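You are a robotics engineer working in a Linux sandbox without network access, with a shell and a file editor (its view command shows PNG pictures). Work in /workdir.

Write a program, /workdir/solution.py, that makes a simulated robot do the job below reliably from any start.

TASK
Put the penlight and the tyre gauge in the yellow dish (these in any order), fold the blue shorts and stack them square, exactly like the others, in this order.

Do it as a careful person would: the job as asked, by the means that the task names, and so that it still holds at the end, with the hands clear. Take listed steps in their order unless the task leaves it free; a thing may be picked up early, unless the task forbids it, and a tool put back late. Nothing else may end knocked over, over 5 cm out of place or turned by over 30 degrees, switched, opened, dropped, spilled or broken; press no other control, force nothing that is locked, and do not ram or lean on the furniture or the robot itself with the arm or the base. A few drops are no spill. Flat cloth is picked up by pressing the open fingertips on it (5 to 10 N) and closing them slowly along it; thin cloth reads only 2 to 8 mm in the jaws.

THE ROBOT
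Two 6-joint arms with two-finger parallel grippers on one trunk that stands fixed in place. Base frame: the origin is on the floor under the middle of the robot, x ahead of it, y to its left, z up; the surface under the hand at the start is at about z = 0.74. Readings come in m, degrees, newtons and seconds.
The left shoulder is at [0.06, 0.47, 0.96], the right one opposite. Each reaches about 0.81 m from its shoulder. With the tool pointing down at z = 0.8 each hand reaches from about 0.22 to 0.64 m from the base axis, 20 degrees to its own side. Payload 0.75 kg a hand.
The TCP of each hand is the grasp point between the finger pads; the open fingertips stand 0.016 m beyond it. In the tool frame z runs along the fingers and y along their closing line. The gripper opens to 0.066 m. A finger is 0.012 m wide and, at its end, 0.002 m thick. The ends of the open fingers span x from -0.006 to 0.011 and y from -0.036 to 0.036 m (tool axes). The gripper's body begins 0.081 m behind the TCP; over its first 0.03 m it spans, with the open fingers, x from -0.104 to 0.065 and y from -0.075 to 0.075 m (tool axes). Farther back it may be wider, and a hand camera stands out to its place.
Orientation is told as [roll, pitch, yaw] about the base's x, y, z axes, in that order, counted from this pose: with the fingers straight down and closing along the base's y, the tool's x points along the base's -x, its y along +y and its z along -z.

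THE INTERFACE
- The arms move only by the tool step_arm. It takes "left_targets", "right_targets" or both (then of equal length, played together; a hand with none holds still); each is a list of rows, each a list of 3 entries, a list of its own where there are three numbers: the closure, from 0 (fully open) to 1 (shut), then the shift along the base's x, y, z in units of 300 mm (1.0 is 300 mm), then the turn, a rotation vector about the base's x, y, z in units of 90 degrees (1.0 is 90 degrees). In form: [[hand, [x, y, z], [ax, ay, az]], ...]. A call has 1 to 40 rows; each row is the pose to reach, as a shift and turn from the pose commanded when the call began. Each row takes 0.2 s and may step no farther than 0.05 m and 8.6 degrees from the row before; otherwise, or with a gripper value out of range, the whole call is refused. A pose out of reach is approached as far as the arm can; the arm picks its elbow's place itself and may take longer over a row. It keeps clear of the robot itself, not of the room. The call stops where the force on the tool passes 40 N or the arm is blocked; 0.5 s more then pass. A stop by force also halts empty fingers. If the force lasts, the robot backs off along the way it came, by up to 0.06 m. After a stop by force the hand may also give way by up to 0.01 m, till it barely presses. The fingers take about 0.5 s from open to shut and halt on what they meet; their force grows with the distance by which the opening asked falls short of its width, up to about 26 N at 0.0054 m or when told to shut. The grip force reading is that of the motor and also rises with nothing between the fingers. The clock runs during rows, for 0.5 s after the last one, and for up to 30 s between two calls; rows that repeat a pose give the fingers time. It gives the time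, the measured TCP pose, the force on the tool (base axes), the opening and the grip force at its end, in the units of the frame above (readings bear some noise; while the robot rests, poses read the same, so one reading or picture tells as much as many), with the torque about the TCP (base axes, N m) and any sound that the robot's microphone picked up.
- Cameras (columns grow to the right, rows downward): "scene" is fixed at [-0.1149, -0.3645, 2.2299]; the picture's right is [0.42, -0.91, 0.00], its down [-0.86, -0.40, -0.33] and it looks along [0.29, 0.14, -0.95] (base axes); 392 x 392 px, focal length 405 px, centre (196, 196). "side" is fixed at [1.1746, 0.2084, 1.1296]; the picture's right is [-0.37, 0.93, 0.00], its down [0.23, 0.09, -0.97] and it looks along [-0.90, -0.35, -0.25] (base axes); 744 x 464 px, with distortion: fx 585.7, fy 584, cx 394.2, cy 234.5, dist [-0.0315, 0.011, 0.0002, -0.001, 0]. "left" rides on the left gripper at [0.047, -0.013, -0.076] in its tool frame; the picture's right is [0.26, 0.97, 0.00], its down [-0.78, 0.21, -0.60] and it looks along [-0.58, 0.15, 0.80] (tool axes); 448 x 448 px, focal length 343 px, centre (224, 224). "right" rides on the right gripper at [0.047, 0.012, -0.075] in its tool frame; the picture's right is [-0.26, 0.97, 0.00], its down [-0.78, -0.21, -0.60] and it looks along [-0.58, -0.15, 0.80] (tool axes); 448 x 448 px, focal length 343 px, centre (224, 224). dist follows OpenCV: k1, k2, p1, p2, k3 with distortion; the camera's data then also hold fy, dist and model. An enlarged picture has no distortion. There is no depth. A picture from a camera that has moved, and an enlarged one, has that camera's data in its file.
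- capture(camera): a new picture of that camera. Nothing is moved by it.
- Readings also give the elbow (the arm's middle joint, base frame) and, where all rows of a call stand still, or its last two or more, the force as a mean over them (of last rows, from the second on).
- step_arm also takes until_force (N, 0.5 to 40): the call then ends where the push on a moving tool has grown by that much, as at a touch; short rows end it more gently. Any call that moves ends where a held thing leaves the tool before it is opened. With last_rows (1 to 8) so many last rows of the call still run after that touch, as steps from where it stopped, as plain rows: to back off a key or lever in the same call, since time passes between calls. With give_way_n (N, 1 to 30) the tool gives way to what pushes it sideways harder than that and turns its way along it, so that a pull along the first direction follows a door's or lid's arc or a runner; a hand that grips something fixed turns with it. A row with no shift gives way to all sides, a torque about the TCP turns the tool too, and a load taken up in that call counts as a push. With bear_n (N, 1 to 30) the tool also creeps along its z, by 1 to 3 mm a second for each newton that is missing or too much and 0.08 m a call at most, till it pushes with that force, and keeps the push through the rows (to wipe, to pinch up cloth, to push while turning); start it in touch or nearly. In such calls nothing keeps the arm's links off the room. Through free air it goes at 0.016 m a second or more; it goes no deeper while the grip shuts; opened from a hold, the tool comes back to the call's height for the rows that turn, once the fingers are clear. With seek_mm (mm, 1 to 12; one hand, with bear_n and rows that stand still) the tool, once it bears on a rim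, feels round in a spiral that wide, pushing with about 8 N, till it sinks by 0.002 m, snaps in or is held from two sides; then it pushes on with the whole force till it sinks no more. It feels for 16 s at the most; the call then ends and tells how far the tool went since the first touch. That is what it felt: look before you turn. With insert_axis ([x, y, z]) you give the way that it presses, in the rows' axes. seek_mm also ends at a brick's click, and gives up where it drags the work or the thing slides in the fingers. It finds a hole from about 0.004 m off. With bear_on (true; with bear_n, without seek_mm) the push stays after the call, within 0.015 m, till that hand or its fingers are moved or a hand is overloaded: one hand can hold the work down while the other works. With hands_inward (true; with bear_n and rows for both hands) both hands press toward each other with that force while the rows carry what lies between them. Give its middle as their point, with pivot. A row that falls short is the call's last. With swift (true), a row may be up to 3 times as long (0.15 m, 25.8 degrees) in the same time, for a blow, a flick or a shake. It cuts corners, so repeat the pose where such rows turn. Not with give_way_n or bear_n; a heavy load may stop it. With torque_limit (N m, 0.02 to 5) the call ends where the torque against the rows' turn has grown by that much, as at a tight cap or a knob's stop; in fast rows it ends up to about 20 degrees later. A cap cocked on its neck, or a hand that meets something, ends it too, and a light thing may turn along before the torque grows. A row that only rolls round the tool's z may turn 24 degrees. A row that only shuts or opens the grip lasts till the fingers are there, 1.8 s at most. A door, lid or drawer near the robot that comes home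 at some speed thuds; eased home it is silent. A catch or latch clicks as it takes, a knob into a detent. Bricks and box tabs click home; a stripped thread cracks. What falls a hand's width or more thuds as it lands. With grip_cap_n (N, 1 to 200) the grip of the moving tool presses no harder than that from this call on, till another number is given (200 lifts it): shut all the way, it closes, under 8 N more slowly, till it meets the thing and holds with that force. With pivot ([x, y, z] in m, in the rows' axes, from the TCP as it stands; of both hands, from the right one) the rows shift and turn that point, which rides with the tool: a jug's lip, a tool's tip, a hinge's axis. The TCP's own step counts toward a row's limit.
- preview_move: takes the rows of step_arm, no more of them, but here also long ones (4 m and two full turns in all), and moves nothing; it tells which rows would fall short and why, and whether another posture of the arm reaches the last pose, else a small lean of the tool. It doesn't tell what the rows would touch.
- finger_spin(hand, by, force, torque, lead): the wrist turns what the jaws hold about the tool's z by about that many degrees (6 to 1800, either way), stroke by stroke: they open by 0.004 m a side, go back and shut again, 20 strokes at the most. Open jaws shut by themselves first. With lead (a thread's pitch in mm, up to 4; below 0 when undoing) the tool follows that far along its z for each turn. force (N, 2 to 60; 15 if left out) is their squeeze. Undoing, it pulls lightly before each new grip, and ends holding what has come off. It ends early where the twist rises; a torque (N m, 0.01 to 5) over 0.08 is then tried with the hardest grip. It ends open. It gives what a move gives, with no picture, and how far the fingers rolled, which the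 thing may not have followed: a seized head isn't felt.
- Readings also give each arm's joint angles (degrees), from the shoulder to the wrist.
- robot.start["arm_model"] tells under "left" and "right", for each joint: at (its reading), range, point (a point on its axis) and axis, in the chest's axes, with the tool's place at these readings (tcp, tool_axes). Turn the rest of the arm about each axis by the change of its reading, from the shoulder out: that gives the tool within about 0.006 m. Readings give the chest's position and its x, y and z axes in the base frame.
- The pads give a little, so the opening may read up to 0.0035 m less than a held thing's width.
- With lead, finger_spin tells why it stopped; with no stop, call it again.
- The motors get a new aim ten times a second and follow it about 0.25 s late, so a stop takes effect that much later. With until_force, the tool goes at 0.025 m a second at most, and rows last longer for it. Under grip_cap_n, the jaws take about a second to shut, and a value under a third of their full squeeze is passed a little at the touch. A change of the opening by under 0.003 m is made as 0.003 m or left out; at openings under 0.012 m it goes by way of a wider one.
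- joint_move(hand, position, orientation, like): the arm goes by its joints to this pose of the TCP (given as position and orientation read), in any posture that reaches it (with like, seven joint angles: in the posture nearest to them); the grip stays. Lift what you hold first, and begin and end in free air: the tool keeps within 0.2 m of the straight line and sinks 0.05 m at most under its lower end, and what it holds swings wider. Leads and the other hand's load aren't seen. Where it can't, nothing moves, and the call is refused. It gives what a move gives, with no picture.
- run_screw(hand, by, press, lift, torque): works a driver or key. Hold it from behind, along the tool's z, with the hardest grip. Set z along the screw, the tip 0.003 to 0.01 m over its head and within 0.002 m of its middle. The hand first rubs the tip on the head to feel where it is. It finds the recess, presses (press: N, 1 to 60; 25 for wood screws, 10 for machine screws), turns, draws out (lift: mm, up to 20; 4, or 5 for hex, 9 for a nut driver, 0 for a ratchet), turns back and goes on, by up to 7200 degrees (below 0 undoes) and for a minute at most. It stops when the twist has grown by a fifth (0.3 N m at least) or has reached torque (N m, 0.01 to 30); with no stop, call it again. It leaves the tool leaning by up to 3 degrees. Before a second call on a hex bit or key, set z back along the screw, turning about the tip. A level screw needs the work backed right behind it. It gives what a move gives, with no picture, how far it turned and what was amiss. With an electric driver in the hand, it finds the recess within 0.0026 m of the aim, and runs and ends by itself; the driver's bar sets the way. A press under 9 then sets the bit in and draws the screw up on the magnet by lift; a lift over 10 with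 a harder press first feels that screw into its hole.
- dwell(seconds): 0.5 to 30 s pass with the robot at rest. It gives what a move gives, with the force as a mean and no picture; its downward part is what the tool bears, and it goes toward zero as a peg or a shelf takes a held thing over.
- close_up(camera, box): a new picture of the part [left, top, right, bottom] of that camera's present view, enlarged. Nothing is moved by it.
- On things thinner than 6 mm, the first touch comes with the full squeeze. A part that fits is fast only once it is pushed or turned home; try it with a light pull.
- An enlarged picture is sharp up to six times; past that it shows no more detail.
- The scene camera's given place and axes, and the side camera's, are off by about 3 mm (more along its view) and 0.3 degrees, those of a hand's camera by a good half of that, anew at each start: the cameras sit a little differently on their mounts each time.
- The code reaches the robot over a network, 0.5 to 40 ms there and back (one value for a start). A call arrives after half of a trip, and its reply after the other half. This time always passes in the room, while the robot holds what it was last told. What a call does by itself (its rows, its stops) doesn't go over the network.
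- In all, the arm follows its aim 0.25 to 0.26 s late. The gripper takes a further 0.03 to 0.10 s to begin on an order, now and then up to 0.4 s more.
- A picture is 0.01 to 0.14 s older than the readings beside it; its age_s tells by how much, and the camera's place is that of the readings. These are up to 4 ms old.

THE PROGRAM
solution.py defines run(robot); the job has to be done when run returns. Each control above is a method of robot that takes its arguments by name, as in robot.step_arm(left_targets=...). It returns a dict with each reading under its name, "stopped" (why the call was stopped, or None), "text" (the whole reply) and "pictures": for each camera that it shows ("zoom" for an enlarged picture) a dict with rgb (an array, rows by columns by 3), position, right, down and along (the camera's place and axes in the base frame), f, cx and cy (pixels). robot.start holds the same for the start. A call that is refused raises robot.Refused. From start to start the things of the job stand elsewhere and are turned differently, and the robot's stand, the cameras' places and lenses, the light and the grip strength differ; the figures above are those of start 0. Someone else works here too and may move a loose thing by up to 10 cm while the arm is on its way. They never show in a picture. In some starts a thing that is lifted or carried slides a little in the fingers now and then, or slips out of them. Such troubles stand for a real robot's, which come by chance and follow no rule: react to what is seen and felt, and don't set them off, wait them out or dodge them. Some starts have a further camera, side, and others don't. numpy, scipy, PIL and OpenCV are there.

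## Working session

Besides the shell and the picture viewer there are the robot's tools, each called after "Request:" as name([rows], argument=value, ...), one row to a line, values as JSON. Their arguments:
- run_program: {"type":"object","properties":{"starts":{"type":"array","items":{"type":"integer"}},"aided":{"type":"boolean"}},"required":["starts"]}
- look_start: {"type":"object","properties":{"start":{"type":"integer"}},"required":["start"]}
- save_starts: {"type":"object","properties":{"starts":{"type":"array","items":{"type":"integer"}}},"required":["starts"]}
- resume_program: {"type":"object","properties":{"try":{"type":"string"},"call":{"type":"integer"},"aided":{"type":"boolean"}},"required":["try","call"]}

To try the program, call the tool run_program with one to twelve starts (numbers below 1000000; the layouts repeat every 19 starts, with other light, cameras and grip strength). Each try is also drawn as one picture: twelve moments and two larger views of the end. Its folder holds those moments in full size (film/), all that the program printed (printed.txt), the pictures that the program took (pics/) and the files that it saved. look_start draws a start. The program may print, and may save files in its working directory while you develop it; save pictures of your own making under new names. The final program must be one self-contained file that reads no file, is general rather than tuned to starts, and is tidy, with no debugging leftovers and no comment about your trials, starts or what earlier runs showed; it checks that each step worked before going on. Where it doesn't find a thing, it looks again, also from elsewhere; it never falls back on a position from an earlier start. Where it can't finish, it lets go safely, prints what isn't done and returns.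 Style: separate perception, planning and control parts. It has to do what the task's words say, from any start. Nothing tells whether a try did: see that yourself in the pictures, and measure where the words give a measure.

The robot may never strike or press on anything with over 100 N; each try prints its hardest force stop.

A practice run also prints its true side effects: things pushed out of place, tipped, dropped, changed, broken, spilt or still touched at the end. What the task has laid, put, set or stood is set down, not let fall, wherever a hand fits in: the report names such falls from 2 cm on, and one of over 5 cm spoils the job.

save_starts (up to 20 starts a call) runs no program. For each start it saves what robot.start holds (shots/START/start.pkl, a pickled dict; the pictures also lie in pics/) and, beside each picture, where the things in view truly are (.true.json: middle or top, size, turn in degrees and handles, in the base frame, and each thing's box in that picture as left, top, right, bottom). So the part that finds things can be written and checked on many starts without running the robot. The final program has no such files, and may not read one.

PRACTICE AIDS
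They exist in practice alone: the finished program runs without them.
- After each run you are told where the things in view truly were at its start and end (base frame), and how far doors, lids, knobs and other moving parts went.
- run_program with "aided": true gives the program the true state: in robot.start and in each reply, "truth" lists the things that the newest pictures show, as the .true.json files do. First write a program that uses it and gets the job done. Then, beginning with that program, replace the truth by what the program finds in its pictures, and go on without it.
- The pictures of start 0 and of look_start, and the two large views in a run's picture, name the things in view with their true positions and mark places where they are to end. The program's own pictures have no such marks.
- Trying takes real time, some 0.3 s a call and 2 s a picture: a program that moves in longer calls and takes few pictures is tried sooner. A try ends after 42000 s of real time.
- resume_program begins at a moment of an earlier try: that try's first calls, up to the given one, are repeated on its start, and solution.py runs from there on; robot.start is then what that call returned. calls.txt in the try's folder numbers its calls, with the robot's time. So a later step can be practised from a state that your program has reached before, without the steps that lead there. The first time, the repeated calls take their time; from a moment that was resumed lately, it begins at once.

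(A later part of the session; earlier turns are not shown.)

```bash
cd /workdir; cat src/a_geometry.py src/a_plans.py
```

```text
"""Puts the penlight and the tyre gauge in the dish, then folds the shorts onto their pile."""
from collections import namedtuple

import cv2
import numpy as np
from scipy import ndimage, optimize
from scipy.spatial.transform import Rotation

# ----------------------------------------------------------------------------
# Geometry
# ----------------------------------------------------------------------------

TABLE = 0.74
HANDS = ("left", "right")
SIDE = {"left": 1.0, "right": -1.0}
SHOULDER = {"left": np.array([0.06, 0.47, 0.96]), "right": np.array([0.06, -0.47, 0.96])}
UPPER_ARM, FOREARM, WRIST = 0.306, 0.300, 0.200
FINGERTIP = 0.016
FULL_OPENING = 0.066
DOWN = np.diag([-1.0, 1.0, -1.0])
UP = np.array([0.0, 0.0, 1.0])

# Folded shorts, from the corner where both folds meet; the waistband lies ahead and the legs' ends to the right.
FOLDED = np.array([(0, 0), (0.272, 0), (0.272, -0.19), (0.198, -0.21), (0.198, -0.30), (0.04, -0.285), (0, -0.267)])
PILE_TOP = TABLE + 0.032
LENGTH = 0.455
# Shorts halved lengthwise, from the waist end of the fold.
HALVED = np.array([(0, 0), (0.46, 0), (0.46, 0.30), (0.27, 0.275), (0.05, 0.20), (0, 0.19)])


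class Setback(Exception):
    """A step could not be done as planned."""


def unit(vector):
    vector = np.asarray(vector, float)
    return vector / max(np.linalg.norm(vector), 1e-9)


def heading(vector):
    return float(np.degrees(np.arctan2(vector[1], vector[0])))


def direction(angle):
    return np.array([np.cos(np.radians(angle)), np.sin(np.radians(angle))])


def left_of(vector):
    return np.array([-vector[1], vector[0]])


def wrapped(angle, period=360.0):
    return (angle + period / 2) % period - period / 2


def distance(a, b):
    return float(np.linalg.norm(np.asarray(a)[:2] - np.asarray(b)[:2]))


def at(point, z):
    return np.array([point[0], point[1], z], float)


def bearing(hand, point):
    """Direction in which the arm points when it reaches for this point."""
    return heading(np.asarray(point)[:2] - SHOULDER[hand][:2])


class Frame(namedtuple("Frame", "origin angle")):
    """A place and heading on the table; local points are (ahead, to the left)."""

    def world(self, points):
        ahead = direction(self.angle)
        return np.asarray(self.origin) + np.asarray(points, float) @ np.array([ahead, left_of(ahead)])

    def local(self, points):
        ahead = direction(self.angle)
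        return (np.asarray(points, float)[..., :2] - self.origin) @ np.array([ahead, left_of(ahead)]).T


def along_outline(corners, spacing=0.006):
    """Points at even spacing round a polygon."""
    return np.vstack([np.linspace(a, b, max(int(distance(a, b) / spacing), 1), endpoint=False)
                      for a, b in zip(corners, np.roll(corners, -1, axis=0))])


def rectangle(length, width):
    return np.array([(-1, -1), (1, -1), (1, 1), (-1, 1)]) * (length / 2, width / 2)


def tool_axes(yaw, tilt=0.0, towards=0.0):
    """Tool turned by yaw, whose fingers then lean by tilt towards a heading. Takes arrays."""
    yaw, tilt, towards = np.radians(np.broadcast_arrays(yaw, tilt, towards))
    zero = np.zeros_like(yaw, float)
    lean = Rotation.from_rotvec(np.stack([tilt * np.sin(towards), -tilt * np.cos(towards), zero], -1))
    turn = Rotation.from_rotvec(np.stack([zero, zero, yaw], -1))
    return (lean * turn).as_matrix() @ DOWN


def yaw_of(axes):
    """The tool's turn about the vertical, apart from its lean."""
    _, _, z, w = Rotation.from_matrix(axes @ DOWN).as_quat()
    return wrapped(2 * np.degrees(np.arctan2(z, w)))


def tilt_of(axes):
    """How far the tool leans about its closing line."""
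    return -np.degrees(np.arcsin(axes[2, 0]))


def angle_between(axes, other):
    trace = np.sum(axes * other, axis=(-1, -2))
    return np.degrees(np.arccos(np.clip((trace - 1) / 2, -1, 1)))


# ----------------------------------------------------------------------------
# Planning: poses that the arms can take
# ----------------------------------------------------------------------------

Goal = namedtuple("Goal", "position axes closure", defaults=(None, None, None))
Posture = namedtuple("Posture", "slack roll elbow wrist")

# Balls (x, y, z, radius in the tool frame) that enclose a gripper.
GRIPPER_BALLS = np.array([
    [0, 0, -0.01, 0.030], [0, 0, -0.05, 0.040], [0, 0.05, -0.095, 0.035], [0, -0.05, -0.095, 0.035],
    [0.04, 0, -0.095, 0.030], [-0.08, 0, -0.11, 0.040], [0, 0, -0.14, 0.050], [0, 0, -0.20, 0.050]])
BODY_CORNERS = np.array([(x, y, -0.081) for x, y in ((-0.104, 0.03), (-0.104, -0.03), (0.065, 0), (0, 0.075), (0, -0.075))])
PLATFORM_EDGE = 0.185


def posture(hand, position, axes):
    """The arm's elbow and wrist at a tool pose, and how many degrees are left to its nearest limit."""
    wrist = np.asarray(position) - WRIST * axes[..., 2]
    offset = wrist - SHOULDER[hand]
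    out, up = np.hypot(offset[..., 0], offset[..., 1]), offset[..., 2]
    stretch = np.hypot(out, up)
    cosine = (UPPER_ARM ** 2 + stretch ** 2 - FOREARM ** 2) / (2 * UPPER_ARM * stretch)
    upper = np.arctan2(out, up) - np.arccos(np.clip(cosine, -1, 1))
    fore = np.arctan2(out - UPPER_ARM * np.sin(upper), up - UPPER_ARM * np.cos(upper))
    radial = offset * [1, 1, 0] / out[..., None]
    across = np.cross(UP, radial)
    along = radial * np.sin(fore)[..., None] + UP * np.cos(fore)[..., None]
    local = np.stack([np.cross(across, along), across, along], -2) @ axes
    bend = np.degrees(np.arccos(np.clip(local[..., 2, 2], -1, 1)))
    twist = np.degrees(np.arctan2(local[..., 1, 2], local[..., 0, 2]))
    roll = np.degrees(np.arctan2(local[..., 2, 1], -local[..., 2, 0]))
    shoulder = np.degrees(upper) - 11.3
    slack = np.min([(0.603 - stretch) / 0.002, 70 - shoulder, 175 - np.degrees(fore) + shoulder,
                    126 - bend, bend - 12, 110 - np.abs(twist), 168 - np.abs(roll)], axis=0)
    elbow = SHOULDER[hand] + UPPER_ARM * (radial * np.sin(upper)[..., None] + UP * np.cos(upper)[..., None])
    return Posture(slack, roll, elbow, wrist)


def arm_balls(hand, position, axes):
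    _, _, elbow, wrist = posture(hand, position, axes)
    centres = [position + axes @ ball[:3] for ball in GRIPPER_BALLS]
    centres += [wrist + share * (elbow - wrist) for share in (0.2, 0.4, 0.6, 0.8)]
    return np.stack(centres, -2), np.append(GRIPPER_BALLS[:, 3], [0.045] * 4)


def clearance(left_position, left_axes, right_position, right_axes):
    """Free space between the arms, for each left orientation (rows) and each right one (columns)."""
    left, radii = arm_balls("left", left_position, left_axes)
    right, _ = arm_balls("right", right_position, right_axes)
    gaps = np.linalg.norm(left[:, None, :, None] - right[None, :, None, :], axis=-1)
    return (gaps - radii[:, None] - radii).min(axis=(2, 3))


SHARES = (0.2, 0.4, 0.6, 0.8)
LEANS = np.array([(0, 0)] + [(tilt, towards) for tilt in range(5, 100, 5) for towards in range(0, 360, 15)], float)


def blend(start, end, share):
    """The pose a share of the way between two others."""
    turn = Rotation.from_matrix(end.axes @ start.axes.T).as_rotvec()
    return Goal(start.position + share * (end.position - start.position),
                Rotation.from_rotvec(share * turn).as_matrix() @ start.axes)


def carry_options(hand, position, yaw, lean=(0.0, 0.0), before=None):
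    """Orientations that reach a position in free air, with their costs."""
    turns = np.repeat([0.0, -15, 15, -35, 35], len(LEANS))
    leans = np.tile(LEANS, (5, 1))
    axes = tool_axes(yaw + turns, leans[:, 0], leans[:, 1])
    wanted = tool_axes(yaw, *lean)
    cost = angle_between(axes, wanted) + 0.5 * np.abs(turns)
    slack = posture(hand, position, axes).slack
    cost += 2.0 * np.clip(7 - slack, 0, None)
    if before is not None:
        cost += 0.25 * angle_between(axes, before.axes)
        on_the_way = [posture(hand, *blend(before, Goal(position, axes), share)[:2]).slack for share in SHARES]
        cost += 1.5 * np.clip(4 - np.min(on_the_way, axis=0), 0, 20)
    usable = (slack > 1) & (lowest_body_height(position, axes) > TABLE + 0.012)
    return axes[usable], cost[usable]


def body_corners(position, axes):
    """Corners of the gripper's body where it begins, behind the fingers."""
    return np.asarray(position)[..., None, :] + BODY_CORNERS @ np.swapaxes(axes, -1, -2)


def lowest_body_height(position, axes):
    return body_corners(position, axes)[..., 2].min(axis=-1)


def pinch_options(hand, point, line, freedom, later_turn=0.0, tilt=0.0):
    """Orientations with level fingertips on a point, closing within freedom of a line, with their costs."""
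    turns, flips, tilts = (grid.ravel() for grid in np.meshgrid(
        np.arange(-freedom, freedom + 1, 5.0), (0.0, 180.0), np.arange(-48, 49, 4.0)))
    yaws = line - 90 + turns + flips
    axes = tool_axes(yaws, tilts, yaws)
    tcp = np.asarray(point) - FINGERTIP * axes[..., 2]
    slack = np.min([posture(hand, tcp + rise * UP, axes).slack for rise in (-0.02, 0.07)], axis=0)
    cost = np.abs(turns) + 0.5 * np.abs(tilts - tilt) + 0.05 * np.abs(wrapped(yaws - bearing(hand, point)))
    cost += 1.5 * np.clip(8 - slack, 0, None)
    room = body_corners(tcp, axes)[..., 0].min(axis=-1) - PLATFORM_EDGE
    cost += 600 * np.clip(0.008 - room, 0, None) + 100 * (room < 0)
    usable = (slack > 1) & (lowest_body_height(tcp, axes) > point[2] + 0.012)
    usable &= np.abs(posture(hand, tcp, axes).roll - later_turn) < 165
    return axes[usable], cost[usable]


def drag_options(hand, points):
    """Orientations in which the fingertips can follow a path, with their costs."""
    leans = LEANS[LEANS[:, 0] <= 55]
    axes = tool_axes(np.mean([bearing(hand, point) for point in points]), leans[:, 0], leans[:, 1])
    tools = [point - FINGERTIP * axes[..., 2] for point in points]
    slack = np.min([posture(hand, tool + rise * UP, axes).slack for tool in tools for rise in (-0.02, 0.06)], axis=0)
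    room = np.min([body_corners(tool, axes)[..., 0].min(axis=-1) for tool in tools], axis=0) - PLATFORM_EDGE
    usable = (slack > 1) & (room > 0) & (lowest_body_height(tools[0], axes) > points[0][2] + 0.012)
    return axes[usable], (leans[:, 0] + 3 * np.clip(8 - slack, 0, None))[usable]


def choose_orientations(positions, options, gap=0.02):
    """The cheapest orientation for each hand, such that the arms keep apart."""
    for hand, (axes, _) in options.items():
        if not len(axes):
            raise Setback(f"the {hand} hand does not reach {np.round(positions[hand], 2)}")
    for stride in (1, 4, 16):
        best = {hand: np.argsort(cost)[:60 * stride:stride] for hand, (_, cost) in options.items()}
        left, right = (options[hand][0][best[hand]] for hand in HANDS)
        free = clearance(positions["left"], left, positions["right"], right)
        cost = options["left"][1][best["left"]][:, None] + options["right"][1][best["right"]]
        cost = cost + 400 * np.clip(2 * gap - free, 0, None) + np.where(free > gap, 0, np.inf)
        if np.isfinite(cost.min()):
            row, column = np.unravel_index(np.argmin(cost), cost.shape)
            return {"left": left[row], "right": right[column]}
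    raise Setback("the hands would meet")


def arc(hand, start, end, bulge=0.0):
    """Points on the way between two others, round the shoulder."""
    radii, bearings = ([measure(point) for point in (start, end)] for measure in (
        lambda point: distance(point, SHOULDER[hand]), lambda point: bearing(hand, point)))
    return [SHOULDER[hand][:2] + (np.interp(share, (0, 1), radii) + bulge * np.sin(np.pi * share))
            * direction(np.interp(share, (0, 1), bearings)) for share in SHARES]


def poses_along(hand, start, goal, points, height):
    """Poses that lead from one pose to another by way of points, at a height at least."""
    ends = (start, goal)
    bearings = [bearing(hand, pose.position) for pose in ends]
    rolls = [posture(hand, pose.position, pose.axes).roll for pose in ends]
    turn = wrapped(yaw_of(goal.axes) - yaw_of(start.axes))
    turn += 360 * np.round((bearings[1] - bearings[0] - rolls[1] + rolls[0] - turn) / 360)
    poses = []
    for share, point in zip(SHARES, points):
        position = at(point, max(height, np.interp(share, (0, 1), [pose.position[2] for pose in ends])))
        fingers = (1 - share) * start.axes[:, 2] + share * goal.axes[:, 2]
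        lean = (np.degrees(np.arctan2(np.linalg.norm(fingers[:2]), -fingers[2])), heading(fingers))
        axes, cost = carry_options(hand, position, yaw_of(start.axes) + share * turn, lean)
        if not len(axes):
            raise Setback(f"the {hand} hand finds no way to {np.round(goal.position, 2)}")
        poses.append(Goal(position, axes[np.argmin(cost)], goal.closure))
    return poses + [goal._replace(position=at(goal.position, max(goal.position[2], height - 0.05))), goal]


def free_ways(starts, goals):
    """Poses for each hand that has a goal, on a way that keeps clear of the other hand."""
    choices = []
    for height, bulge in ((0.16, 0.0), (0.17, -0.08), (0.10, 0.03), (0.08, 0.08)):
        ways = {hand: poses_along(hand, starts[hand], goal, arc(hand, starts[hand].position, goal.position, bulge),
                                  TABLE + height) for hand, goal in goals.items()}
        waypoints = [dict(zip(ways, poses)) for poses in zip(*ways.values())]
        pairs = [[{**starts, **waypoint}[hand] for hand in HANDS] for waypoint in waypoints]
        choices.append((min(clearance(left.position, left.axes[None], right.position, right.axes[None]).item()
                            for left, right in pairs), waypoints))
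        if choices[-1][0] > 0.02:
            break
    return max(choices, key=lambda choice: choice[0])[1]


# ----------------------------------------------------------------------------
# Planning: places for the rigid things
# ----------------------------------------------------------------------------

def touches(box, point, margin):
    return bool((np.abs(box.frame.local(point)) < np.array([box.length, box.width]) / 2 + margin).all())


def lies_in(thing, dish):
    ends = thing.frame.world([(-thing.length / 2, 0), (thing.length / 2, 0)])
    return all(touches(dish, end, -0.005) for end in ends)


def picking_hand(thing):
    return "right" if distance(thing.frame.origin, SHOULDER["right"]) < 0.595 else "left"


def relay_place(table, tray, neighbour):
    """A free place near the table's edge that both hands reach."""
    places = [np.array([max(table.near + x, 0.275), y]) for x in (0.06, 0.09, 0.12) for y in np.arange(-0.1, 0.06, 0.02)]

    def cost(place):
        crowding = 0.3 * (touches(tray, place, 0.06) + touches(neighbour, place, 0.06))
        return max(distance(place, SHOULDER["left"]), distance(place, SHOULDER["right"]) + 0.02) + crowding

    return Frame(min(places, key=cost), 90.0)


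def way_past(tray, start, end):
    """Points on the straight way between two others, drawn towards the robot where the tray stands in it."""
    points = [(start + share * (end - start))[:2] for share in SHARES]
    for point in points:
        while touches(tray, point, 0.05) and point[0] > 0.25:
            point[0] -= 0.01
    return points


def tray_aside(table, tray):
    """The nearest place for the tray that leaves room for the shorts and keeps them in the left hand's reach."""
    rim = Frame(np.zeros(2), tray.frame.angle).world(along_outline(rectangle(tray.length, tray.width), 0.02))
    steps = np.stack(np.meshgrid(np.arange(0, 0.36, 0.01), np.arange(0, 0.36, 0.01)), -1).reshape(-1, 2)
    places = tray.frame.origin + steps
    x, y = np.moveaxis(places[:, None] + rim, -1, 0)
    in_the_way = np.maximum(0.29 - y, np.minimum(0.43 - y, table.front + 0.33 - x)).max(axis=1)
    off_table = y.max(axis=1) - (table.left - 0.01)
    too_far = np.linalg.norm(places - SHOULDER["left"][:2], axis=1) - 0.70
    cost = np.linalg.norm(steps, axis=1) + np.clip([5 * in_the_way, 20 * off_table, 20 * too_far], 0, None).sum(axis=0)
    return places[np.argmin(cost)]


def place_in_dish(dish, neighbour):
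    """Where a thing goes in the dish's frame: beside its neighbour, if that lies there."""
    side = np.sign(dish.frame.local(neighbour.frame.origin)[1]) if lies_in(neighbour, dish) else 1.0
    return np.array([0.0, -0.017 * side])


# ----------------------------------------------------------------------------
# Planning: the cloth's way
# ----------------------------------------------------------------------------

FAR_REACH = 0.71


def leftmost_reach(x, reach=FAR_REACH):
    """How far to the left the right hand gets at this distance ahead."""
    return SHOULDER["right"][1] + np.sqrt(max(reach ** 2 - (x - SHOULDER["right"][0]) ** 2, 0))


def room_ahead(frame, half_span, reach):
    """How far ahead of a frame both hands get, side by side."""
    rooms = []
    for hand in HANDS:
        behind, aside = frame.local(SHOULDER[hand]) - (0, SIDE[hand] * half_span)
        rooms.append(behind + np.sqrt(max(reach ** 2 - aside ** 2, 0)))
    return min(rooms)


def two_handed(frame, half_span, stations, yaws, ground=TABLE):
    """Places for both hands, side by side, at stations (ahead, height) of a frame."""
    return [{hand: (at(frame.world((ahead, SIDE[hand] * half_span)), ground + height), yaws[hand] + frame.angle)
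             for hand in HANDS} for ahead, height in stations]


def outward_lay(hems, waist):
    """Stations that draw the hanging shorts away from the robot; what does not fit in between is laid in a pleat."""
    stations = [(0.24, LENGTH + 0.07), (0.25, LENGTH - 0.01), (0.36, LENGTH - 0.055), (hems + 0.225, 0.30)]
    if waist - hems < LENGTH - 0.055:
        stations.append((waist - 0.2, 0.19))
    return stations + [(waist - 0.035, 0.055), (waist, 0.035)]


def inward_lay(drop, room):
    """Stations that brush the edge of hanging cloth over the ground and then draw it down towards the robot."""
    return [(room, drop + 0.07), (room - 0.015, drop + 0.015), (room - 0.09, drop - 0.03), (0.04, 0.06), (0.0, 0.03)]


# ----------------------------------------------------------------------------
# Planning: the pile's way
# ----------------------------------------------------------------------------

PILE_MIDDLE = np.array([0.13, -0.145])
PILE_GYRATION = 0.125


def pile_offset(frame, goal):
    """How far the pile's outline is from where it should be."""
    return np.linalg.norm(frame.world(FOLDED) - goal.world(FOLDED), axis=1).max()


def pile_aside(table, pile, dish, line):
    """Where the pile leaves room for the shorts when they lie along a line."""
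    if pile.world(FOLDED)[:, 1].max() < line - 0.30:
        return pile
    behind_dish = dish.frame.origin[0] + dish.width / 2 + 0.035
    return Frame(np.array([max(pile.origin[0], behind_dish), max(line - 0.32, table.right + 0.30)]), 0.0)


def dragged(frame, holds, paths):
    """The pile's headings while points on it follow paths, and by how much an error of heading grows."""
    arms = (holds - PILE_MIDDLE) @ (1, 1j)
    inertia = PILE_GYRATION ** 2 + np.abs(arms) ** 2
    angles, growth = [np.full(len(holds), np.radians(frame.angle))], 0.0
    for step in np.moveaxis(np.diff(paths, axis=1) @ (1, 1j), 1, 0):
        moment = step * np.conj(arms * np.exp(1j * angles[-1])) / inertia
        angles.append(angles[-1] + moment.imag)
        growth = growth - moment.real
    return np.stack(angles, axis=1), np.exp(growth)


def plan_drag(frame, goal, dish):
    """The path for a fingertip on the pile that brings it closest to a goal, past the dish."""
    spots = [(x, y) for x in np.arange(0.035, 0.24, 0.025) for y in -np.arange(0.035, 0.26, 0.025) if x < 0.17 or y > -0.16]
    bends = [(0.5, 0.0)] + [(share, bulge) for share in (0.15, 0.5, 0.85) for bulge in (0.04, 0.08, 0.14)]
    holds = np.repeat(spots, len(bends), axis=0)
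    shares, bulges = np.tile(bends, (len(spots), 1)).T[..., None]
    starts, ends = frame.world(holds), goal.world(holds)
    vias = starts + shares * (ends - starts) + bulges * (1, 0)
    paths = np.concatenate([np.linspace(starts, vias, 10, endpoint=False, axis=1), np.linspace(vias, ends, 11, axis=1)], axis=1)
    angles, growth = dragged(frame, holds, paths)
    rim = dish.frame.world(along_outline(rectangle(dish.length, dish.width), 0.025)) @ (1, 1j)
    local = (rim - (paths @ (1, 1j))[..., None]) * np.exp(-1j * angles[..., None]) + (holds @ (1, 1j))[:, None, None]
    overlap = np.minimum(local.real + 0.02, 0.175 - np.abs(local.imag + 0.15)).max(axis=-1)
    overlap = (overlap - np.maximum(overlap[:, [0, -1]].max(axis=1, keepdims=True), 0).clip(max=0.02)).max(axis=1)
    reach = np.linalg.norm(paths - SHOULDER["right"][:2], axis=-1).max(axis=1)
    cost = np.abs(np.degrees(angles[:, -1]) - goal.angle) + 2 * growth + 30 * bulges[:, 0]
    cost += 1500 * overlap.clip(0) + 30 * (reach - 0.58).clip(0) + 3000 * (reach - FAR_REACH).clip(0)
    best = np.argmin(cost)
    return [starts[best], vias[best], ends[best]]
```

```bash
cd /workdir; cat src/d_tshorts.py
```

```text
# ----------------------------------------------------------------------------
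# The job: the shorts
# ----------------------------------------------------------------------------

class Folder:
    """Shakes the shorts out, folds them twice and stacks them."""

    def __init__(self, workplace, line):
        self.workplace = workplace
        self.arms, self.hands, self.cameras = workplace.arms, workplace.hands, workplace.cameras
        self.front = workplace.table.front
        self.line = line

    # Shaking out

    def pinch_tip(self, hand, tip, z, inset, line, freedom):
        """Pinches a corner of the cloth, placed more exactly by the hand's own camera."""
        self.hands.hover({hand: Pinch(at(tip.point + inset * tip.inward, z), line, 0.045, freedom)}, height=0.05)
        seen = tip_near(self.cameras.hand_view(hand, tip.point, 0.07, z + 0.005), tip.point)
        if seen and self.hands.pinch({hand: at(seen.point + inset * tip.inward, z)}):
            return True
        self.hands.release([hand])
        return False

    def take_corner_from_tray(self):
        for _ in range(4):
            tray = self.workplace.look_at_tray()
            view = self.cameras.top_view(tray.frame.origin, 0.2, TABLE + 0.012, 0.0012)
            cloth = largest_patch(view.coloured("blue"))
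            tips = cloth_tips(view, cloth, view.seen, 0.014)
            if tips:
                tip = max(tips, key=lambda tip: tray.frame.local(tip.point) @ (-0.35, 1))
                tip = tip._replace(inward=unit(view.points[cloth].mean(axis=0) - tip.point))
                if self.pinch_tip("left", tip, TABLE + 0.007, 0.026, tray.frame.angle + 90, 10):
                    return
        raise Setback("the shorts do not come out of the tray")

    def trail_from_corner(self, twist):
        """Lets the shorts hang from the left hand and draws them sideways onto the table."""
        x = max(0.34, self.workplace.table.near + 0.05)
        start = SHOULDER["left"][1] - np.sqrt(0.63 ** 2 - (x - SHOULDER["left"][0]) ** 2)
        end = leftmost_reach(x + 0.13, 0.685) + 0.08

        def place(position, lean):
            return {"left": (position, bearing("left", position) + twist, (lean, bearing("left", position)))}

        self.arms.carry(place((x, start, TABLE + 0.63), 85), hold=3)
        self.arms.carry(place((x, start + 0.02, TABLE + 0.53), 60), place((x + 0.01, end, TABLE + 0.285), 0))

    def second_corner(self):
        """The waistband's other end, where it lies free beyond the trailing cloth, or None."""
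        hand = self.arms.position("left")
        view = self.cameras.top_view(hand[:2] + (0.08, -0.08), 0.18, TABLE + 0.01, 0.0015)
        tips = [tip for tip in cloth_tips(view, view.coloured("blue"), view.warmth() > 0.4 * self.workplace.warmth)
                if 0.285 < np.linalg.norm(at(tip.point, view.z) - hand) < 0.345 and tip.point[0] > hand[0] + 0.04
                and distance(tip.point, SHOULDER["right"]) < 0.73]
        return max(tips, key=lambda tip: tip.sharpness, default=None)

    def spread_waistband(self):
        """From a hold on one end of the waistband to a taut hold on both."""
        arms, hands = self.arms, self.hands
        arms.carry({"left": (at(arms.position("left"), TABLE + 0.36), yaw_of(arms.aim["left"].axes))})
        hands.tighten(["left"])
        arms.carry({"left": ((0.5, 0.25, TABLE + 0.65), -25, (60, -25))})
        for twist in (15, 60, -40, -100, 15, 160, 35, -20):
            if not hands.holds_cloth("left"):
                break
            self.trail_from_corner(twist)
            tip = self.second_corner()
            if tip and self.pinch_tip("right", tip, TABLE + 0.004, 0.017, heading(tip.inward) - 35, 40):
                if self.hang_by_waist():
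                    return
                arms.set_closure(["right"], closure_for(0.045))
            arms.park(["right"])
        raise Setback("the waistband is not found")

    def hang_by_waist(self):
        """Lifts both pinches, and tells whether they are a waistband's width apart."""
        self.arms.carry({hand: ((0.46, 0.14 * SIDE[hand], TABLE + 0.56), -20 * SIDE[hand]) for hand in HANDS})
        span = self.hands.stretch(0.38)
        return 0.29 < span < 0.37 and all(map(self.hands.holds_cloth, HANDS))

    def lay_flat(self):
        """Draws the shorts out on the table, legs first and waist farthest."""
        frame, half = Frame(np.array([0.0, self.line]), 0.0), self.hands.span() / 2
        stations = outward_lay(self.front + 0.015, room_ahead(frame, half, FAR_REACH))
        places = two_handed(frame, half, stations, {"left": -20, "right": 20})
        self.arms.carry(places[0], hold=4)
        self.arms.carry(*places[1:])

    # Folding lengthwise

    def hems_from_above(self):
        view = self.cameras.top_view((self.front + 0.2, self.line), 0.33, TABLE + 0.005)
        return inner_hem_corners(view, self.workplace.cloth_in(view)[0], Frame(np.array([self.front + 0.05, self.line]), 180.0))

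    def take_hems(self, corners):
        """Pinches the inner corners of both legs together, first closing the gap between them."""
        arms, hands = self.arms, self.hands
        for _ in range(5):
            middle = corners.mean(axis=0)
            skew = np.clip(np.degrees(np.arctan2(corners[0, 0] - corners[1, 0], 0.06)), -30, 30)
            hands.hover({"right": Pinch(at(middle + (0.018, 0), TABLE + 0.004), 90 + skew, FULL_OPENING, 10)}, 90, height=0.06)
            view = self.cameras.hand_view("right", middle, 0.1, TABLE + 0.005)
            seen = inner_hem_corners(view, view.coloured("blue"), Frame(middle, 180.0))
            corners = corners if seen is None else seen
            if distance(corners.mean(axis=0), middle) > 0.025:
                continue
            gap = corners[1, 1] - corners[0, 1]
            point = at(corners.mean(axis=0) + (0.018, 0), TABLE + 0.004)
            if gap > 0.022:
                hands.press({"right": point})
                arms.set_closure(["right"], closure_for(max(FULL_OPENING + 0.008 - gap, 0.025)))
                arms.settle({"right": hands.tool_place("right", point) + 0.04 * UP}, 0.02)
                corners = corners.mean(axis=0) + [(0, -0.004), (0, 0.004)]
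            elif hands.pinch({"right": point}):
                return True
            else:
                hands.release(["right"])
        return False

    def draw_waist_near(self):
        """Raises the hems until the waistband's middle has come within the left hand's reach."""
        yaw = yaw_of(self.arms.aim["right"].axes)
        for height in (0.15, 0.19, 0.23, 0.27):
            self.arms.carry({"right": ((0.24, self.line + 0.03, TABLE + height), yaw)}, step=0.03)
            view = self.cameras.top_view((0.5, self.line), 0.3, TABLE + 0.005)
            waist = far_edge(view, self.workplace.cloth_in(view)[0])
            if distance(waist.origin, SHOULDER["left"]) < FAR_REACH - 0.01:
                break
        return waist

    def take_waist_middle(self, waist):
        point = at(waist.world((-0.016, 0)), TABLE + 0.004)
        ahead = direction(waist.angle)
        for _ in range(2):
            self.hands.hover({"left": Pinch(point, waist.angle + 90, 0.045, 20)}, 90, height=0.06)
            view = self.cameras.hand_view("left", point, 0.08, TABLE + 0.008)
            edge = run_end(view, view.coloured("blue"), point[:2] - 0.03 * ahead, ahead, 0.08) - 0.03
            if abs(edge - 0.016) < 0.02:
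                point = point + at((edge - 0.016) * ahead, 0)
            if self.hands.pinch({"left": point}):
                return True
            self.hands.release(["left"])
        return False

    def take_centre_line(self):
        """From a hold on the waistband's ends to a hold on its middle and on the legs' inner corners."""
        self.lay_flat()
        self.hems_from_above()
        self.hands.release(HANDS)
        self.arms.park()
        corners = self.hems_from_above()
        if corners is None or not self.take_hems(corners) or not self.take_waist_middle(self.draw_waist_near()):
            raise Setback("the shorts do not lie flat")

    def halve(self):
        """Lifts the shorts by their centre line and lays them down doubled, across the table."""
        arms, hands = self.arms, self.hands
        yaws = {hand: wrapped(yaw_of(arms.aim[hand].axes) + 90) for hand in HANDS}
        lay = Frame(np.array([max(self.workplace.table.near + 0.03, 0.275), 0.0]), 0.0)
        arms.carry(*(two_handed(Frame(np.array([x, self.line]), angle), half, [(0, height)], yaws)[0]
                     for x, angle, half, height in ((0.41, -70, 0.16, 0.27), (0.44, -35, 0.18, 0.33), (0.5, 0, 0.19, 0.37))))
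        half = hands.stretch(0.45) / 2
        self.lay_inwards(lay, half, yaws, 0.285)
        hands.release(HANDS)
        arms.park()
        return lay.world((0.12, 0))

    def lay_inwards(self, frame, half, yaws, drop, ground=TABLE):
        """Lays what hangs from both hands so that it reaches ahead of a frame."""
        places = two_handed(frame, half, inward_lay(drop, room_ahead(frame, half, 0.765)), yaws, ground)
        self.arms.carry(places[0], hold=3)
        self.arms.carry(*places[1:])

    # Folding across

    def look_at(self, outline, centre, angle):
        view = self.cameras.top_view(centre, 0.33, TABLE + 0.01)
        cloth, pile = self.workplace.cloth_in(view)
        frame, misfit = fit_garment(view, cloth, outline, (angle,), pile)
        return view, cloth, frame, misfit

    def fold_across(self, centre):
        """Lifts the halved shorts by both ends of the cross fold, lays them down and slides them aside."""
        arms, hands = self.arms, self.hands
        view, cloth, strip, misfit = self.look_at(HALVED, centre, -90)
        if misfit > 0.014:
            raise Setback("the shorts are not halved neatly")
        across = left_of(direction(strip.angle))
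        waist = 0.1 - run_end(view, cloth, strip.world((0.1, 0.1)), -direction(strip.angle), 0.15)
        inside = strip.world((waist + FOLDED[1, 0] - 0.004, 0.13))
        points = {hand: inside - SIDE[hand] * across * (run_end(view, cloth, inside, -SIDE[hand] * across, 0.18) - 0.024)
                  for hand in HANDS}
        hands.hover({hand: Pinch(at(points[hand], TABLE + 0.007), strip.angle, 0.056, 60) for hand in HANDS}, -90, height=0.05)
        if not hands.pinch({hand: at(points[hand], TABLE + 0.007) for hand in HANDS}):
            raise Setback("the cross fold is not caught")
        yaws = {hand: yaw_of(arms.aim[hand].axes) - strip.angle - 180 for hand in HANDS}
        half = distance(*points.values()) / 2
        middle = (points["left"] + points["right"]) / 2
        arms.carry(*(two_handed(Frame(middle + (ahead, 0), angle), half, [(0, height)], yaws)[0]
                     for ahead, angle, height in ((0, 90, 0.2), (0.015, 75, 0.31), (0.045, 45, 0.33), (0.09, 0, 0.34))))
        half = hands.stretch(0.28) / 2
        self.lay_inwards(Frame(np.array([self.front + 0.04, 0.02]), 0.0), half, yaws, 0.265)
        aside = Frame(np.array([self.front + 0.04, 0.265]), 8.0)
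        arms.carry(*two_handed(aside, half, [(0, 0.03)], yaws), step=0.03)
        hands.release(HANDS)
        arms.park()
        return aside

    # Stacking

    def stack(self, aside):
        arms, hands, pile = self.arms, self.hands, self.workplace.pile
        view, cloth, pack, misfit = self.look_at(FOLDED, aside.world((0.1, 0)), aside.angle)
        ahead = direction(pack.angle)
        points = {}
        for hand, side in (("left", -0.025), ("right", -0.24)):
            inside = pack.world((0.06, side))
            points[hand] = inside - ahead * (run_end(view, cloth, inside, -ahead, 0.12) - 0.016)
        hands.hover({hand: Pinch(at(points[hand], TABLE + 0.008), pack.angle, 0.056, 35) for hand in HANDS}, height=0.05)
        for hand in HANDS:
            self.cameras.picture(hand)
        if not hands.pinch({hand: at(points[hand], TABLE + 0.008) for hand in HANDS}):
            raise Setback("the pack is not caught")
        yaws = {hand: yaw_of(arms.aim[hand].axes) - pack.angle for hand in HANDS}
        half = distance(*points.values()) / 2
        held = Frame((points["left"] + points["right"]) / 2, pack.angle)
        arms.carry(*two_handed(held, half, [(0.03, 0.1), (0.12, 0.25), (0.18, 0.36)], yaws))
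        lay = Frame(pile.world((0.01, pack.local(held.origin)[1])), pile.angle)
        arms.carry(*two_handed(lay, half, [(0.2, 0.37)], yaws))
        half = hands.stretch(0.28) / 2
        self.lay_inwards(lay, half, yaws, 0.265, PILE_TOP)
        arms.settle({hand: place[0] for hand, place in two_handed(lay, half, [(0, 0.03)], yaws, PILE_TOP)[0].items()}, 0.006)
        self.cameras.top_view(pile.world(PILE_MIDDLE), 0.27, PILE_TOP)
        hands.release(HANDS)
        arms.park()
        self.cameras.top_view(pile.world(PILE_MIDDLE), 0.27, PILE_TOP)
```

```bash
cd /workdir; cat src/c_control.py src/d_things.py
```

```text
# ----------------------------------------------------------------------------
# Control
# ----------------------------------------------------------------------------

ROW_STEP, ROW_TURN = 0.048, 8.0
SHUT = 1.0


def closure_for(opening):
    return float(np.clip(1 - opening / FULL_OPENING, 0, 1))


class Arms:
    """Moves the arms through absolute poses and keeps track of what they were told."""

    def __init__(self, robot):
        self.robot = robot
        self.readings = robot.start if "left_position" in robot.start else robot.dwell(seconds=0.5)
        self.aim = {hand: Goal(self.position(hand), self.axes(hand), closure_for(self.opening(hand))) for hand in HANDS}
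        self.parked_error = {}

    def position(self, hand):
        return np.array(self.readings[hand + "_position"])

    def axes(self, hand):
        return Rotation.from_euler("xyz", self.readings[hand + "_orientation"], degrees=True).as_matrix() @ DOWN

    def force(self, hand):
        return np.array(self.readings[hand + "_contact_force"])

    def opening(self, hand):
        return self.readings[hand + "_opening"]

    def grip_force(self, hand):
        return self.readings[hand + "_grip_force"]

    def error(self, hand):
        return self.position(hand) - self.aim[hand].position

    def move(self, *waypoints, step=ROW_STEP, hold=0, **options):
        """Goes through waypoints, each a Goal per hand. Tells whether the last was reached."""
        hands = [hand for hand in HANDS if any(hand in waypoint for waypoint in waypoints)]
        rows = [{hand: self.aim[hand] for hand in hands}]
        for waypoint in waypoints:
            rows += self._rows_between(rows[-1], waypoint, step)
        rows = rows[1:] + rows[-1:] * hold
        return all(self._play(rows[first:first + 40], options) for first in range(0, len(rows), 40))

    @staticmethod
    def _rows_between(start, waypoint, step):
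        end = {hand: Goal(*(old if new is None else new for old, new in zip(goal, waypoint.get(hand, Goal()))))
               for hand, goal in start.items()}
        count = int(np.ceil(max(max(np.linalg.norm(end[hand].position - goal.position) / step,
                                    angle_between(end[hand].axes, goal.axes) / ROW_TURN, 1) for hand, goal in start.items())))
        return [{hand: blend(goal, end[hand], share)._replace(closure=goal.closure + share * (end[hand].closure - goal.closure))
                 for hand, goal in start.items()} for share in np.arange(1, count + 1) / count]

    def _play(self, rows, options):
        targets = {}
        for hand in rows[0]:
            origin = self.aim[hand]
            targets[hand + "_targets"] = [
                [float(np.clip(row[hand].closure, 0, 1)), ((row[hand].position - origin.position) / 0.3).tolist(),
                 (Rotation.from_matrix(row[hand].axes @ origin.axes.T).as_rotvec() / (np.pi / 2)).tolist()]
                for row in rows]
        self.readings = self.robot.step_arm(**targets, **options)
        reached = not self.readings["stopped"] and "out of reach" not in self.readings["text"]
        for hand, goal in rows[-1].items():
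            self.aim[hand] = goal if reached else Goal(self.position(hand), self.axes(hand), goal.closure)
        return reached

    def orient(self, positions, options):
        """Picks orientations for some hands that keep them clear of each other and of a hand that holds still."""
        still = {hand: self.aim[hand] for hand in HANDS if hand not in options}
        return choose_orientations({**positions, **{hand: aim.position for hand, aim in still.items()}},
                                   {**options, **{hand: (aim.axes[None], np.zeros(1)) for hand, aim in still.items()}})

    def carry(self, *places, **options):
        """Goes through places, each a (position, yaw[, lean]) per hand, leaning the tool as the reach demands."""
        waypoints = []
        for place in places:
            before = waypoints[-1] if waypoints else self.aim
            positions = {hand: np.array(wish[0], float) for hand, wish in place.items()}
            axes = self.orient(positions, {
                hand: carry_options(hand, positions[hand], *wish[1:], before=before[hand]) for hand, wish in place.items()})
            waypoints.append({hand: Goal(positions[hand], axes[hand]) for hand in place})
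        return self.move(*waypoints, **options)

    def travel(self, goals):
        """Takes hands to poses by way of free air."""
        if all(distance(self.aim[hand].position, goal.position) < 0.07
               and angle_between(self.aim[hand].axes, goal.axes) < 60 for hand, goal in goals.items()):
            return self.move(goals)
        return self.move(*free_ways(self.aim, goals))

    def shift(self, offsets, closure=None, **options):
        return self.move({hand: Goal(self.aim[hand].position + offset, None, closure)
                          for hand, offset in offsets.items()}, **options)

    def settle(self, positions, tolerance=0.004):
        """Brings the hands to positions as they are read, against the joints' friction."""
        for _ in range(3):
            offsets = {hand: position - self.position(hand) for hand, position in positions.items()}
            if max(map(np.linalg.norm, offsets.values())) < tolerance or not self.shift(offsets):
                break

    def set_closure(self, hands, *closures, **options):
        return self.move(*({hand: Goal(closure=closure) for hand in hands} for closure in closures), **options)

    def withdraw(self, hands, height=0.07):
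        """Draws the hands back along their fingers."""
        return self.shift({hand: -height * self.aim[hand].axes[:, 2] + 0.02 * UP for hand in hands})

    def park(self, hands=HANDS):
        """Swings empty hands out of the scene camera's view of the table."""
        places = {hand: SHOULDER[hand] + (0.05, 0.26 * SIDE[hand], 0.04) for hand in hands}
        goals = {hand: Goal(place, tool_axes(45.0 * SIDE[hand])) for hand, place in places.items()
                 if distance(self.aim[hand].position, place) > 0.06}
        if goals and self.travel(goals):
            for hand in goals:
                self._allow_for_creep(hand)

    def _allow_for_creep(self, hand):
        """Bearing on something shifts the robot's own aim, which shows as a changed error at the parking place."""
        creep = self.error(hand) - self.parked_error.setdefault(hand, self.error(hand))
        if np.linalg.norm(creep) > 0.01:
            self.aim[hand] = self.aim[hand]._replace(position=self.aim[hand].position + creep)


Pinch = namedtuple("Pinch", "point line opening freedom", defaults=(0.045, 40))


class Hands:
    """Takes hold of things and of cloth, and lets them go."""

    PRESS = 9.0
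    GRIP = 28.0

    def __init__(self, arms):
        self.arms = arms

    def hover(self, pinches, later_turn=0.0, height=0.04, setback=0.0):
        """Brings the fingers over the points, closing along the lines."""
        arms = self.arms
        axes = arms.orient({hand: pinch.point + FINGERTIP * UP for hand, pinch in pinches.items()}, {
            hand: pinch_options(hand, pinch.point, pinch.line, pinch.freedom, later_turn) for hand, pinch in pinches.items()})
        goals = {}
        for hand, pinch in pinches.items():
            position = pinch.point + height * UP + axes[hand] @ (setback, 0, -FINGERTIP)
            goals[hand] = Goal(position, axes[hand], None if pinch.opening is None else closure_for(pinch.opening))
        return arms.travel(goals)

    def fingertips(self, hand):
        return self.arms.position(hand) + FINGERTIP * self.arms.axes(hand)[:, 2]

    def tool_place(self, hand, point):
        """Where the tool stands when its fingertips are at a point."""
        return point - FINGERTIP * self.arms.axes(hand)[:, 2]

    def lower(self, hand, point, clear=0.035):
        """Takes the fingertips to a point from straight above, or until they touch; tells how far above it they end."""
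        arms, place = self.arms, self.tool_place(hand, point)
        arms.settle({hand: place + clear * UP}, 0.003)
        arms.move({hand: Goal(at(arms.aim[hand].position + place - arms.position(hand), place[2]))}, step=0.012)
        for _ in range(3):
            offset = place - arms.position(hand)
            if offset[2] > -0.002 or arms.force(hand)[2] > 6 or not arms.shift({hand: np.clip(offset, -0.004, 0.004)}):
                break
        if arms.force(hand)[2] > 6:
            arms.move({hand: Goal(at(arms.aim[hand].position, arms.position(hand)[2] + 0.001))})
        return arms.position(hand)[2] - place[2]

    def shut(self, hands):
        if not self.arms.set_closure(hands, SHUT, grip_cap_n=self.GRIP):
            self.arms.set_closure(hands, SHUT)

    def let_go(self, hand, margin=0.008):
        """Opens just enough to free a thing and rises off it."""
        self.arms.set_closure([hand], closure_for(self.arms.opening(hand) + margin))
        self.arms.withdraw([hand])

    def press(self, points, force=PRESS):
        """Presses the fingertips on the cloth."""
        arms = self.arms
        stiffness = {hand: np.interp(distance(point, SHOULDER[hand]), [0.35, 0.5, 0.7], [1800, 1200, 550])
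                     for hand, point in points.items()}
        aim = {hand: self.tool_place(hand, point) - arms.error(hand) * [0.7, 0.7, 0] - force / stiffness[hand] * UP
               for hand, point in points.items()}
        arms.move({hand: Goal(aim[hand] + 0.018 * UP) for hand in aim}, {hand: Goal(aim[hand]) for hand in aim}, step=0.02)
        for _ in range(3):
            missing = {hand: force + 1 - arms.force(hand)[2] for hand in aim}
            if max(missing.values()) < 4:
                break
            arms.shift({hand: -np.clip(missing[hand] / stiffness[hand], 0, 0.015) * UP for hand in aim})

    def pinch(self, points):
        """Gathers cloth under the hovering fingers and tells whether every hand holds some."""
        self.press(points)
        self.shut(points)
        self.arms.move({hand: Goal(self.tool_place(hand, point) + 0.025 * UP) for hand, point in points.items()}, step=0.02)
        self.tighten(points)
        return all(map(self.holds_cloth, points))

    def drag(self, hand, path, force=5.0):
        """Presses the shut fingers on something flat and takes it along a path."""
        arms = self.arms
        axes = arms.orient({hand: path[0] + FINGERTIP * UP}, {hand: drag_options(hand, path)})[hand]
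        arms.travel({hand: Goal(path[0] + 0.045 * UP - FINGERTIP * axes[:, 2], axes, 0.9)})
        self.press({hand: path[0]}, force)
        lead = arms.aim[hand].position - at(self.fingertips(hand) - path[0], 0) - path[0]
        arms.move(*({hand: Goal(point + lead)} for point in path[1:]), step=0.025, bear_n=force)
        arms.shift({hand: at(path[-1] - self.fingertips(hand), 0)}, bear_n=force)
        arms.withdraw([hand], 0.09)

    def holds_cloth(self, hand):
        return 0.001 < self.arms.opening(hand) < 0.025

    def holds_thing(self, hand):
        return 0.012 < self.arms.opening(hand) < 0.036

    def tighten(self, hands):
        weak = [hand for hand in hands if self.holds_cloth(hand) and self.arms.grip_force(hand) < 15]
        if weak:
            self.arms.set_closure(weak, 0.95, SHUT)

    def span(self):
        return float(np.linalg.norm(self.arms.position("left") - self.arms.position("right")))

    def stretch(self, longest, pull=7.5):
        """Moves the hands apart until the cloth is taut, and gives the span."""
        arms = self.arms
        while self.span() < longest:
            apart = unit(arms.position("left") - arms.position("right"))
            if (arms.force("right") - arms.force("left")) @ apart / 2 > pull:
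                break
            if not arms.shift({hand: 0.012 * SIDE[hand] * apart for hand in HANDS}):
                break
        return self.span()

    def release(self, hands, opening=0.045):
        self.arms.set_closure(hands, closure_for(opening))
        self.arms.withdraw(hands, 0.06)


# ----------------------------------------------------------------------------
# The job: finding things, and the rigid ones
# ----------------------------------------------------------------------------

class Workplace:
    """The robot at the table, and where things were last seen."""

    def __init__(self, robot):
        self.arms = Arms(robot)
        self.hands = Hands(self.arms)
        self.arms.park()
        self.cameras = Cameras(robot, self.arms)
        self.survey = self.cameras.overview()
        self.top, self.warmth = table_patch(self.survey)
        xs, ys = self.survey.points[self.top].T
        near = np.percentile(xs, 0.2) + 0.005
        self.table = Table(near, left=np.percentile(ys, 99.8), right=np.percentile(ys, 0.2), front=max(near + 0.025, 0.26))
        self.last_seen = {}
        self.tray = None
        self.pile = None

    def on_table(self, view):
        return self.survey.sample(self.top, view.behind(self.survey.z))

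    def look_for(self, name):
        """Finds a small thing, first where it was last and then all over the table."""
        patch = largest_patch(self.survey.coloured(LOOKS[name].colour) & self.top)
        hint = self.last_seen.get(name, self.survey.points[patch].mean(axis=0) if patch.any() else None)
        tiles = [(self.table.near + x, self.table.left - y) for x in (0.2, 0.55) for y in (0.3, 0.7, 1.1)]
        looks = [(self.look_from_above, hint, 0.16), (self.look_by_hand, hint, 0.2)] if hint is not None else []
        looks += [(look, tile, 0.3) for look in (self.look_from_above, self.look_by_hand) for tile in tiles]
        for look, centre, half in looks:
            box = look(name, centre, half)
            if box:
                self.last_seen[name] = box.frame.origin
                return box
        raise Setback(f"the {name} is not to be seen")

    def look_from_above(self, name, centre, half):
        self.arms.park()
        view = self.cameras.top_view(centre, half, TABLE + LOOKS[name].height)
        return find_thing(view, name, self.on_table(view))

    def look_by_hand(self, name, centre, half):
        hand = "left" if centre[1] > 0 else "right"
        position = at((np.clip(centre[0], 0.28, 0.42), centre[1]), TABLE + 0.12 + half)
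        self.arms.park([other for other in HANDS if other != hand])
        self.arms.travel({hand: Goal(position, tool_axes(0.0, 18.0, 180.0), 0.0)})
        view = self.cameras.hand_view(hand, centre, half, TABLE + LOOKS[name].height, half / 150)
        return find_thing(view, name, self.on_table(view))

    def look_at_tray(self):
        self.arms.park()
        for _ in range(2):
            view = self.cameras.overview()
            grey = view.grown(self.top & view.seen & (view.warmth() < 0.6 * self.warmth), -0.04)
            grey = largest_patch(grey & (view.points[..., 1] > self.table.left - 0.6))
            if grey.any():
                view = self.cameras.top_view(view.points[grey].mean(axis=0), 0.27, TABLE + TRAY_HEIGHT)
                box = find_tray(view, self.warmth, self.on_table(view), self.tray)
                if box:
                    self.tray = box
                    return box
        raise Setback("the tray is not to be seen")

    def look_at_pile(self, expected=None):
        """Finds the pile: where it is expected, or else as the largest blue patch that is not in the tray."""
        self.arms.park()
        expected = expected or self.pile
        if expected:
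            centre = expected.world(PILE_MIDDLE)
        else:
            view = self.cameras.overview()
            patch = largest_patch(view.coloured("blue") & self.top & ~view.within(self.tray.frame.origin, 0.22))
            if view.area(patch) < 0.02:
                raise Setback("the pile is not to be seen")
            centre = view.points[patch].mean(axis=0)
        view = self.cameras.top_view(centre, 0.27, PILE_TOP)
        mask = largest_patch(view.coloured("blue") & self.on_table(view) & view.within(centre, 0.26))
        face = view.top_face(mask, PILE_TOP - TABLE - 0.01)
        angle = expected.angle if expected else 0.0
        frame, misfit = fit_garment(view, face, FOLDED, (angle - 20, angle, angle + 20))
        if misfit > 0.02:
            raise Setback("the pile is not to be seen")
        self.pile, self.pile_view, self.pile_mask = frame, view, mask
        return frame

    def cloth_in(self, view):
        """The shorts in a scene view, and the pile's silhouette, against which they do not show."""
        pile = self.pile_view.sample(self.pile_view.grown(self.pile_mask, 0.004), view.behind(self.pile_view.z))
        return largest_patch(view.coloured("blue") & ~pile & self.on_table(view)), pile


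class Tidier:
    """Puts the small things in the dish and shifts the tray."""

    CARRY_HEIGHT = TABLE + 0.045

    def __init__(self, workplace):
        self.workplace = workplace
        self.arms, self.hands, self.cameras = workplace.arms, workplace.hands, workplace.cameras

    def put_in_dish(self, name, other):
        """Works on until the thing is seen in the dish; the left hand passes on what the right cannot reach."""
        for _ in range(8):
            thing, dish, neighbour = map(self.workplace.look_for, (name, "dish", other))
            if lies_in(thing, dish):
                return
            hand = picking_hand(thing)
            if self.pick_up(hand, name, thing.frame):
                relay = relay_place(self.workplace.table, self.workplace.tray, neighbour)
                if hand == "left":
                    self.set_down(hand, relay)
                else:
                    self.lay_in(dish, place_in_dish(dish, neighbour), relay)
            self.workplace.last_seen[name] = self.arms.position(hand)[:2]
        raise Setback(f"the {name} does not get into the dish")

    def pick_up(self, hand, name, frame):
        for _ in range(3):
            self.hands.hover({hand: Pinch(at(frame.origin, TABLE), frame.angle + 90, 0.052, 45)}, height=0.06, setback=0.025)
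            seen = find_thing(self.cameras.hand_view(hand, frame.origin, 0.16, TABLE + LOOKS[name].height), name)
            if seen is None:
                return False
            moved = distance(seen.frame.origin, frame.origin) > 0.022 or abs(wrapped(seen.frame.angle - frame.angle, 180)) > 12
            frame = seen.frame
            if not moved:
                break
        if not moved and self.hands.lower(hand, at(frame.origin, TABLE)) < 0.012:
            self.hands.shut([hand])
            if self.hands.holds_thing(hand):
                self.arms.shift({hand: 0.05 * UP}, step=0.025)
                if self.hands.holds_thing(hand):
                    return True
        self.hands.let_go(hand)
        return False

    def carry(self, hand, frame):
        """Carries the held thing low over the table to a place, and tells whether it is still held."""
        arms = self.arms
        point = at(frame.origin, self.CARRY_HEIGHT)
        axes = arms.orient({hand: point}, {hand:
                                         pinch_options(hand, point, frame.angle + 90, 0, tilt=tilt_of(arms.axes(hand)))})[hand]
        goal = Goal(point - FINGERTIP * axes[:, 2], axes)
        points = way_past(self.workplace.tray, arms.aim[hand].position, goal.position)
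        poses = poses_along(hand, arms.aim[hand], goal, points, goal.position[2] + 0.005)
        if arms.move(*({hand: pose} for pose in poses)) and self.hands.holds_thing(hand):
            return True
        if self.hands.holds_thing(hand):
            self.hands.lower(hand, at(arms.position(hand), TABLE + 0.004))
        self.hands.let_go(hand)
        return False

    def set_down(self, hand, frame):
        if self.carry(hand, frame):
            self.hands.lower(hand, at(frame.origin, TABLE + 0.003))
            self.hands.let_go(hand, 0.025)

    def lay_in(self, dish, offset, relay):
        """Lays the held thing in the dish, or back on the table if the dish has gone."""
        for _ in range(3):
            if not self.carry("right", Frame(dish.frame.world(offset), dish.frame.angle)):
                return
            view = self.cameras.hand_view("right", dish.frame.origin, 0.15, TABLE + LOOKS["dish"].height, 0.0015, True)
            frame = refind_dish(view, dish)
            if frame is None:
                break
            along, across = dish.frame.local(frame.origin)
            if abs(along) < 0.045 and abs(across) < 0.02:
                self.hands.lower("right", at(dish.frame.world(offset + (0, across)), TABLE + 0.009))
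                return self.hands.let_go("right")
            dish = dish._replace(frame=frame)
        self.set_down("right", relay)

    def slide_tray(self, goal):
        """Slides the tray to a place by its left wall."""
        for _ in range(3):
            tray = self.workplace.look_at_tray()
            if distance(tray.frame.origin, goal) < 0.025:
                return
            wall = at(tray.frame.world((0, tray.width / 2)), TABLE + TRAY_HEIGHT - 0.018)
            line = tray.frame.angle + 90
            if max(goal[0], tray.frame.origin[0]) > 0.67:
                wall, line = at(tray.frame.world((-tray.length / 2, 0)), wall[2]), tray.frame.angle
            self.hands.hover({"left": Pinch(wall, line, 0.036, 0)}, height=0.06)
            if self.hands.lower("left", wall) < 0.01:
                self.hands.shut(["left"])
                if self.arms.opening("left") > 0.0008:
                    self.arms.shift({"left": at(goal - tray.frame.origin, 0.003)}, step=0.025)
            self.hands.let_go("left", 0.025)
        raise Setback("the tray does not slide to its place")

    def slide_pile(self, goal, tolerance):
        """Drags the pile to a place with a fingertip."""
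        dish = self.workplace.look_for("dish")
        for _ in range(6):
            if pile_offset(self.workplace.pile, goal) < tolerance:
                return
            self.hands.drag("right", [at(point, PILE_TOP) for point in plan_drag(self.workplace.pile, goal, dish)])
            self.workplace.look_at_pile(goal)
        raise Setback("the pile does not slide to its place")
```

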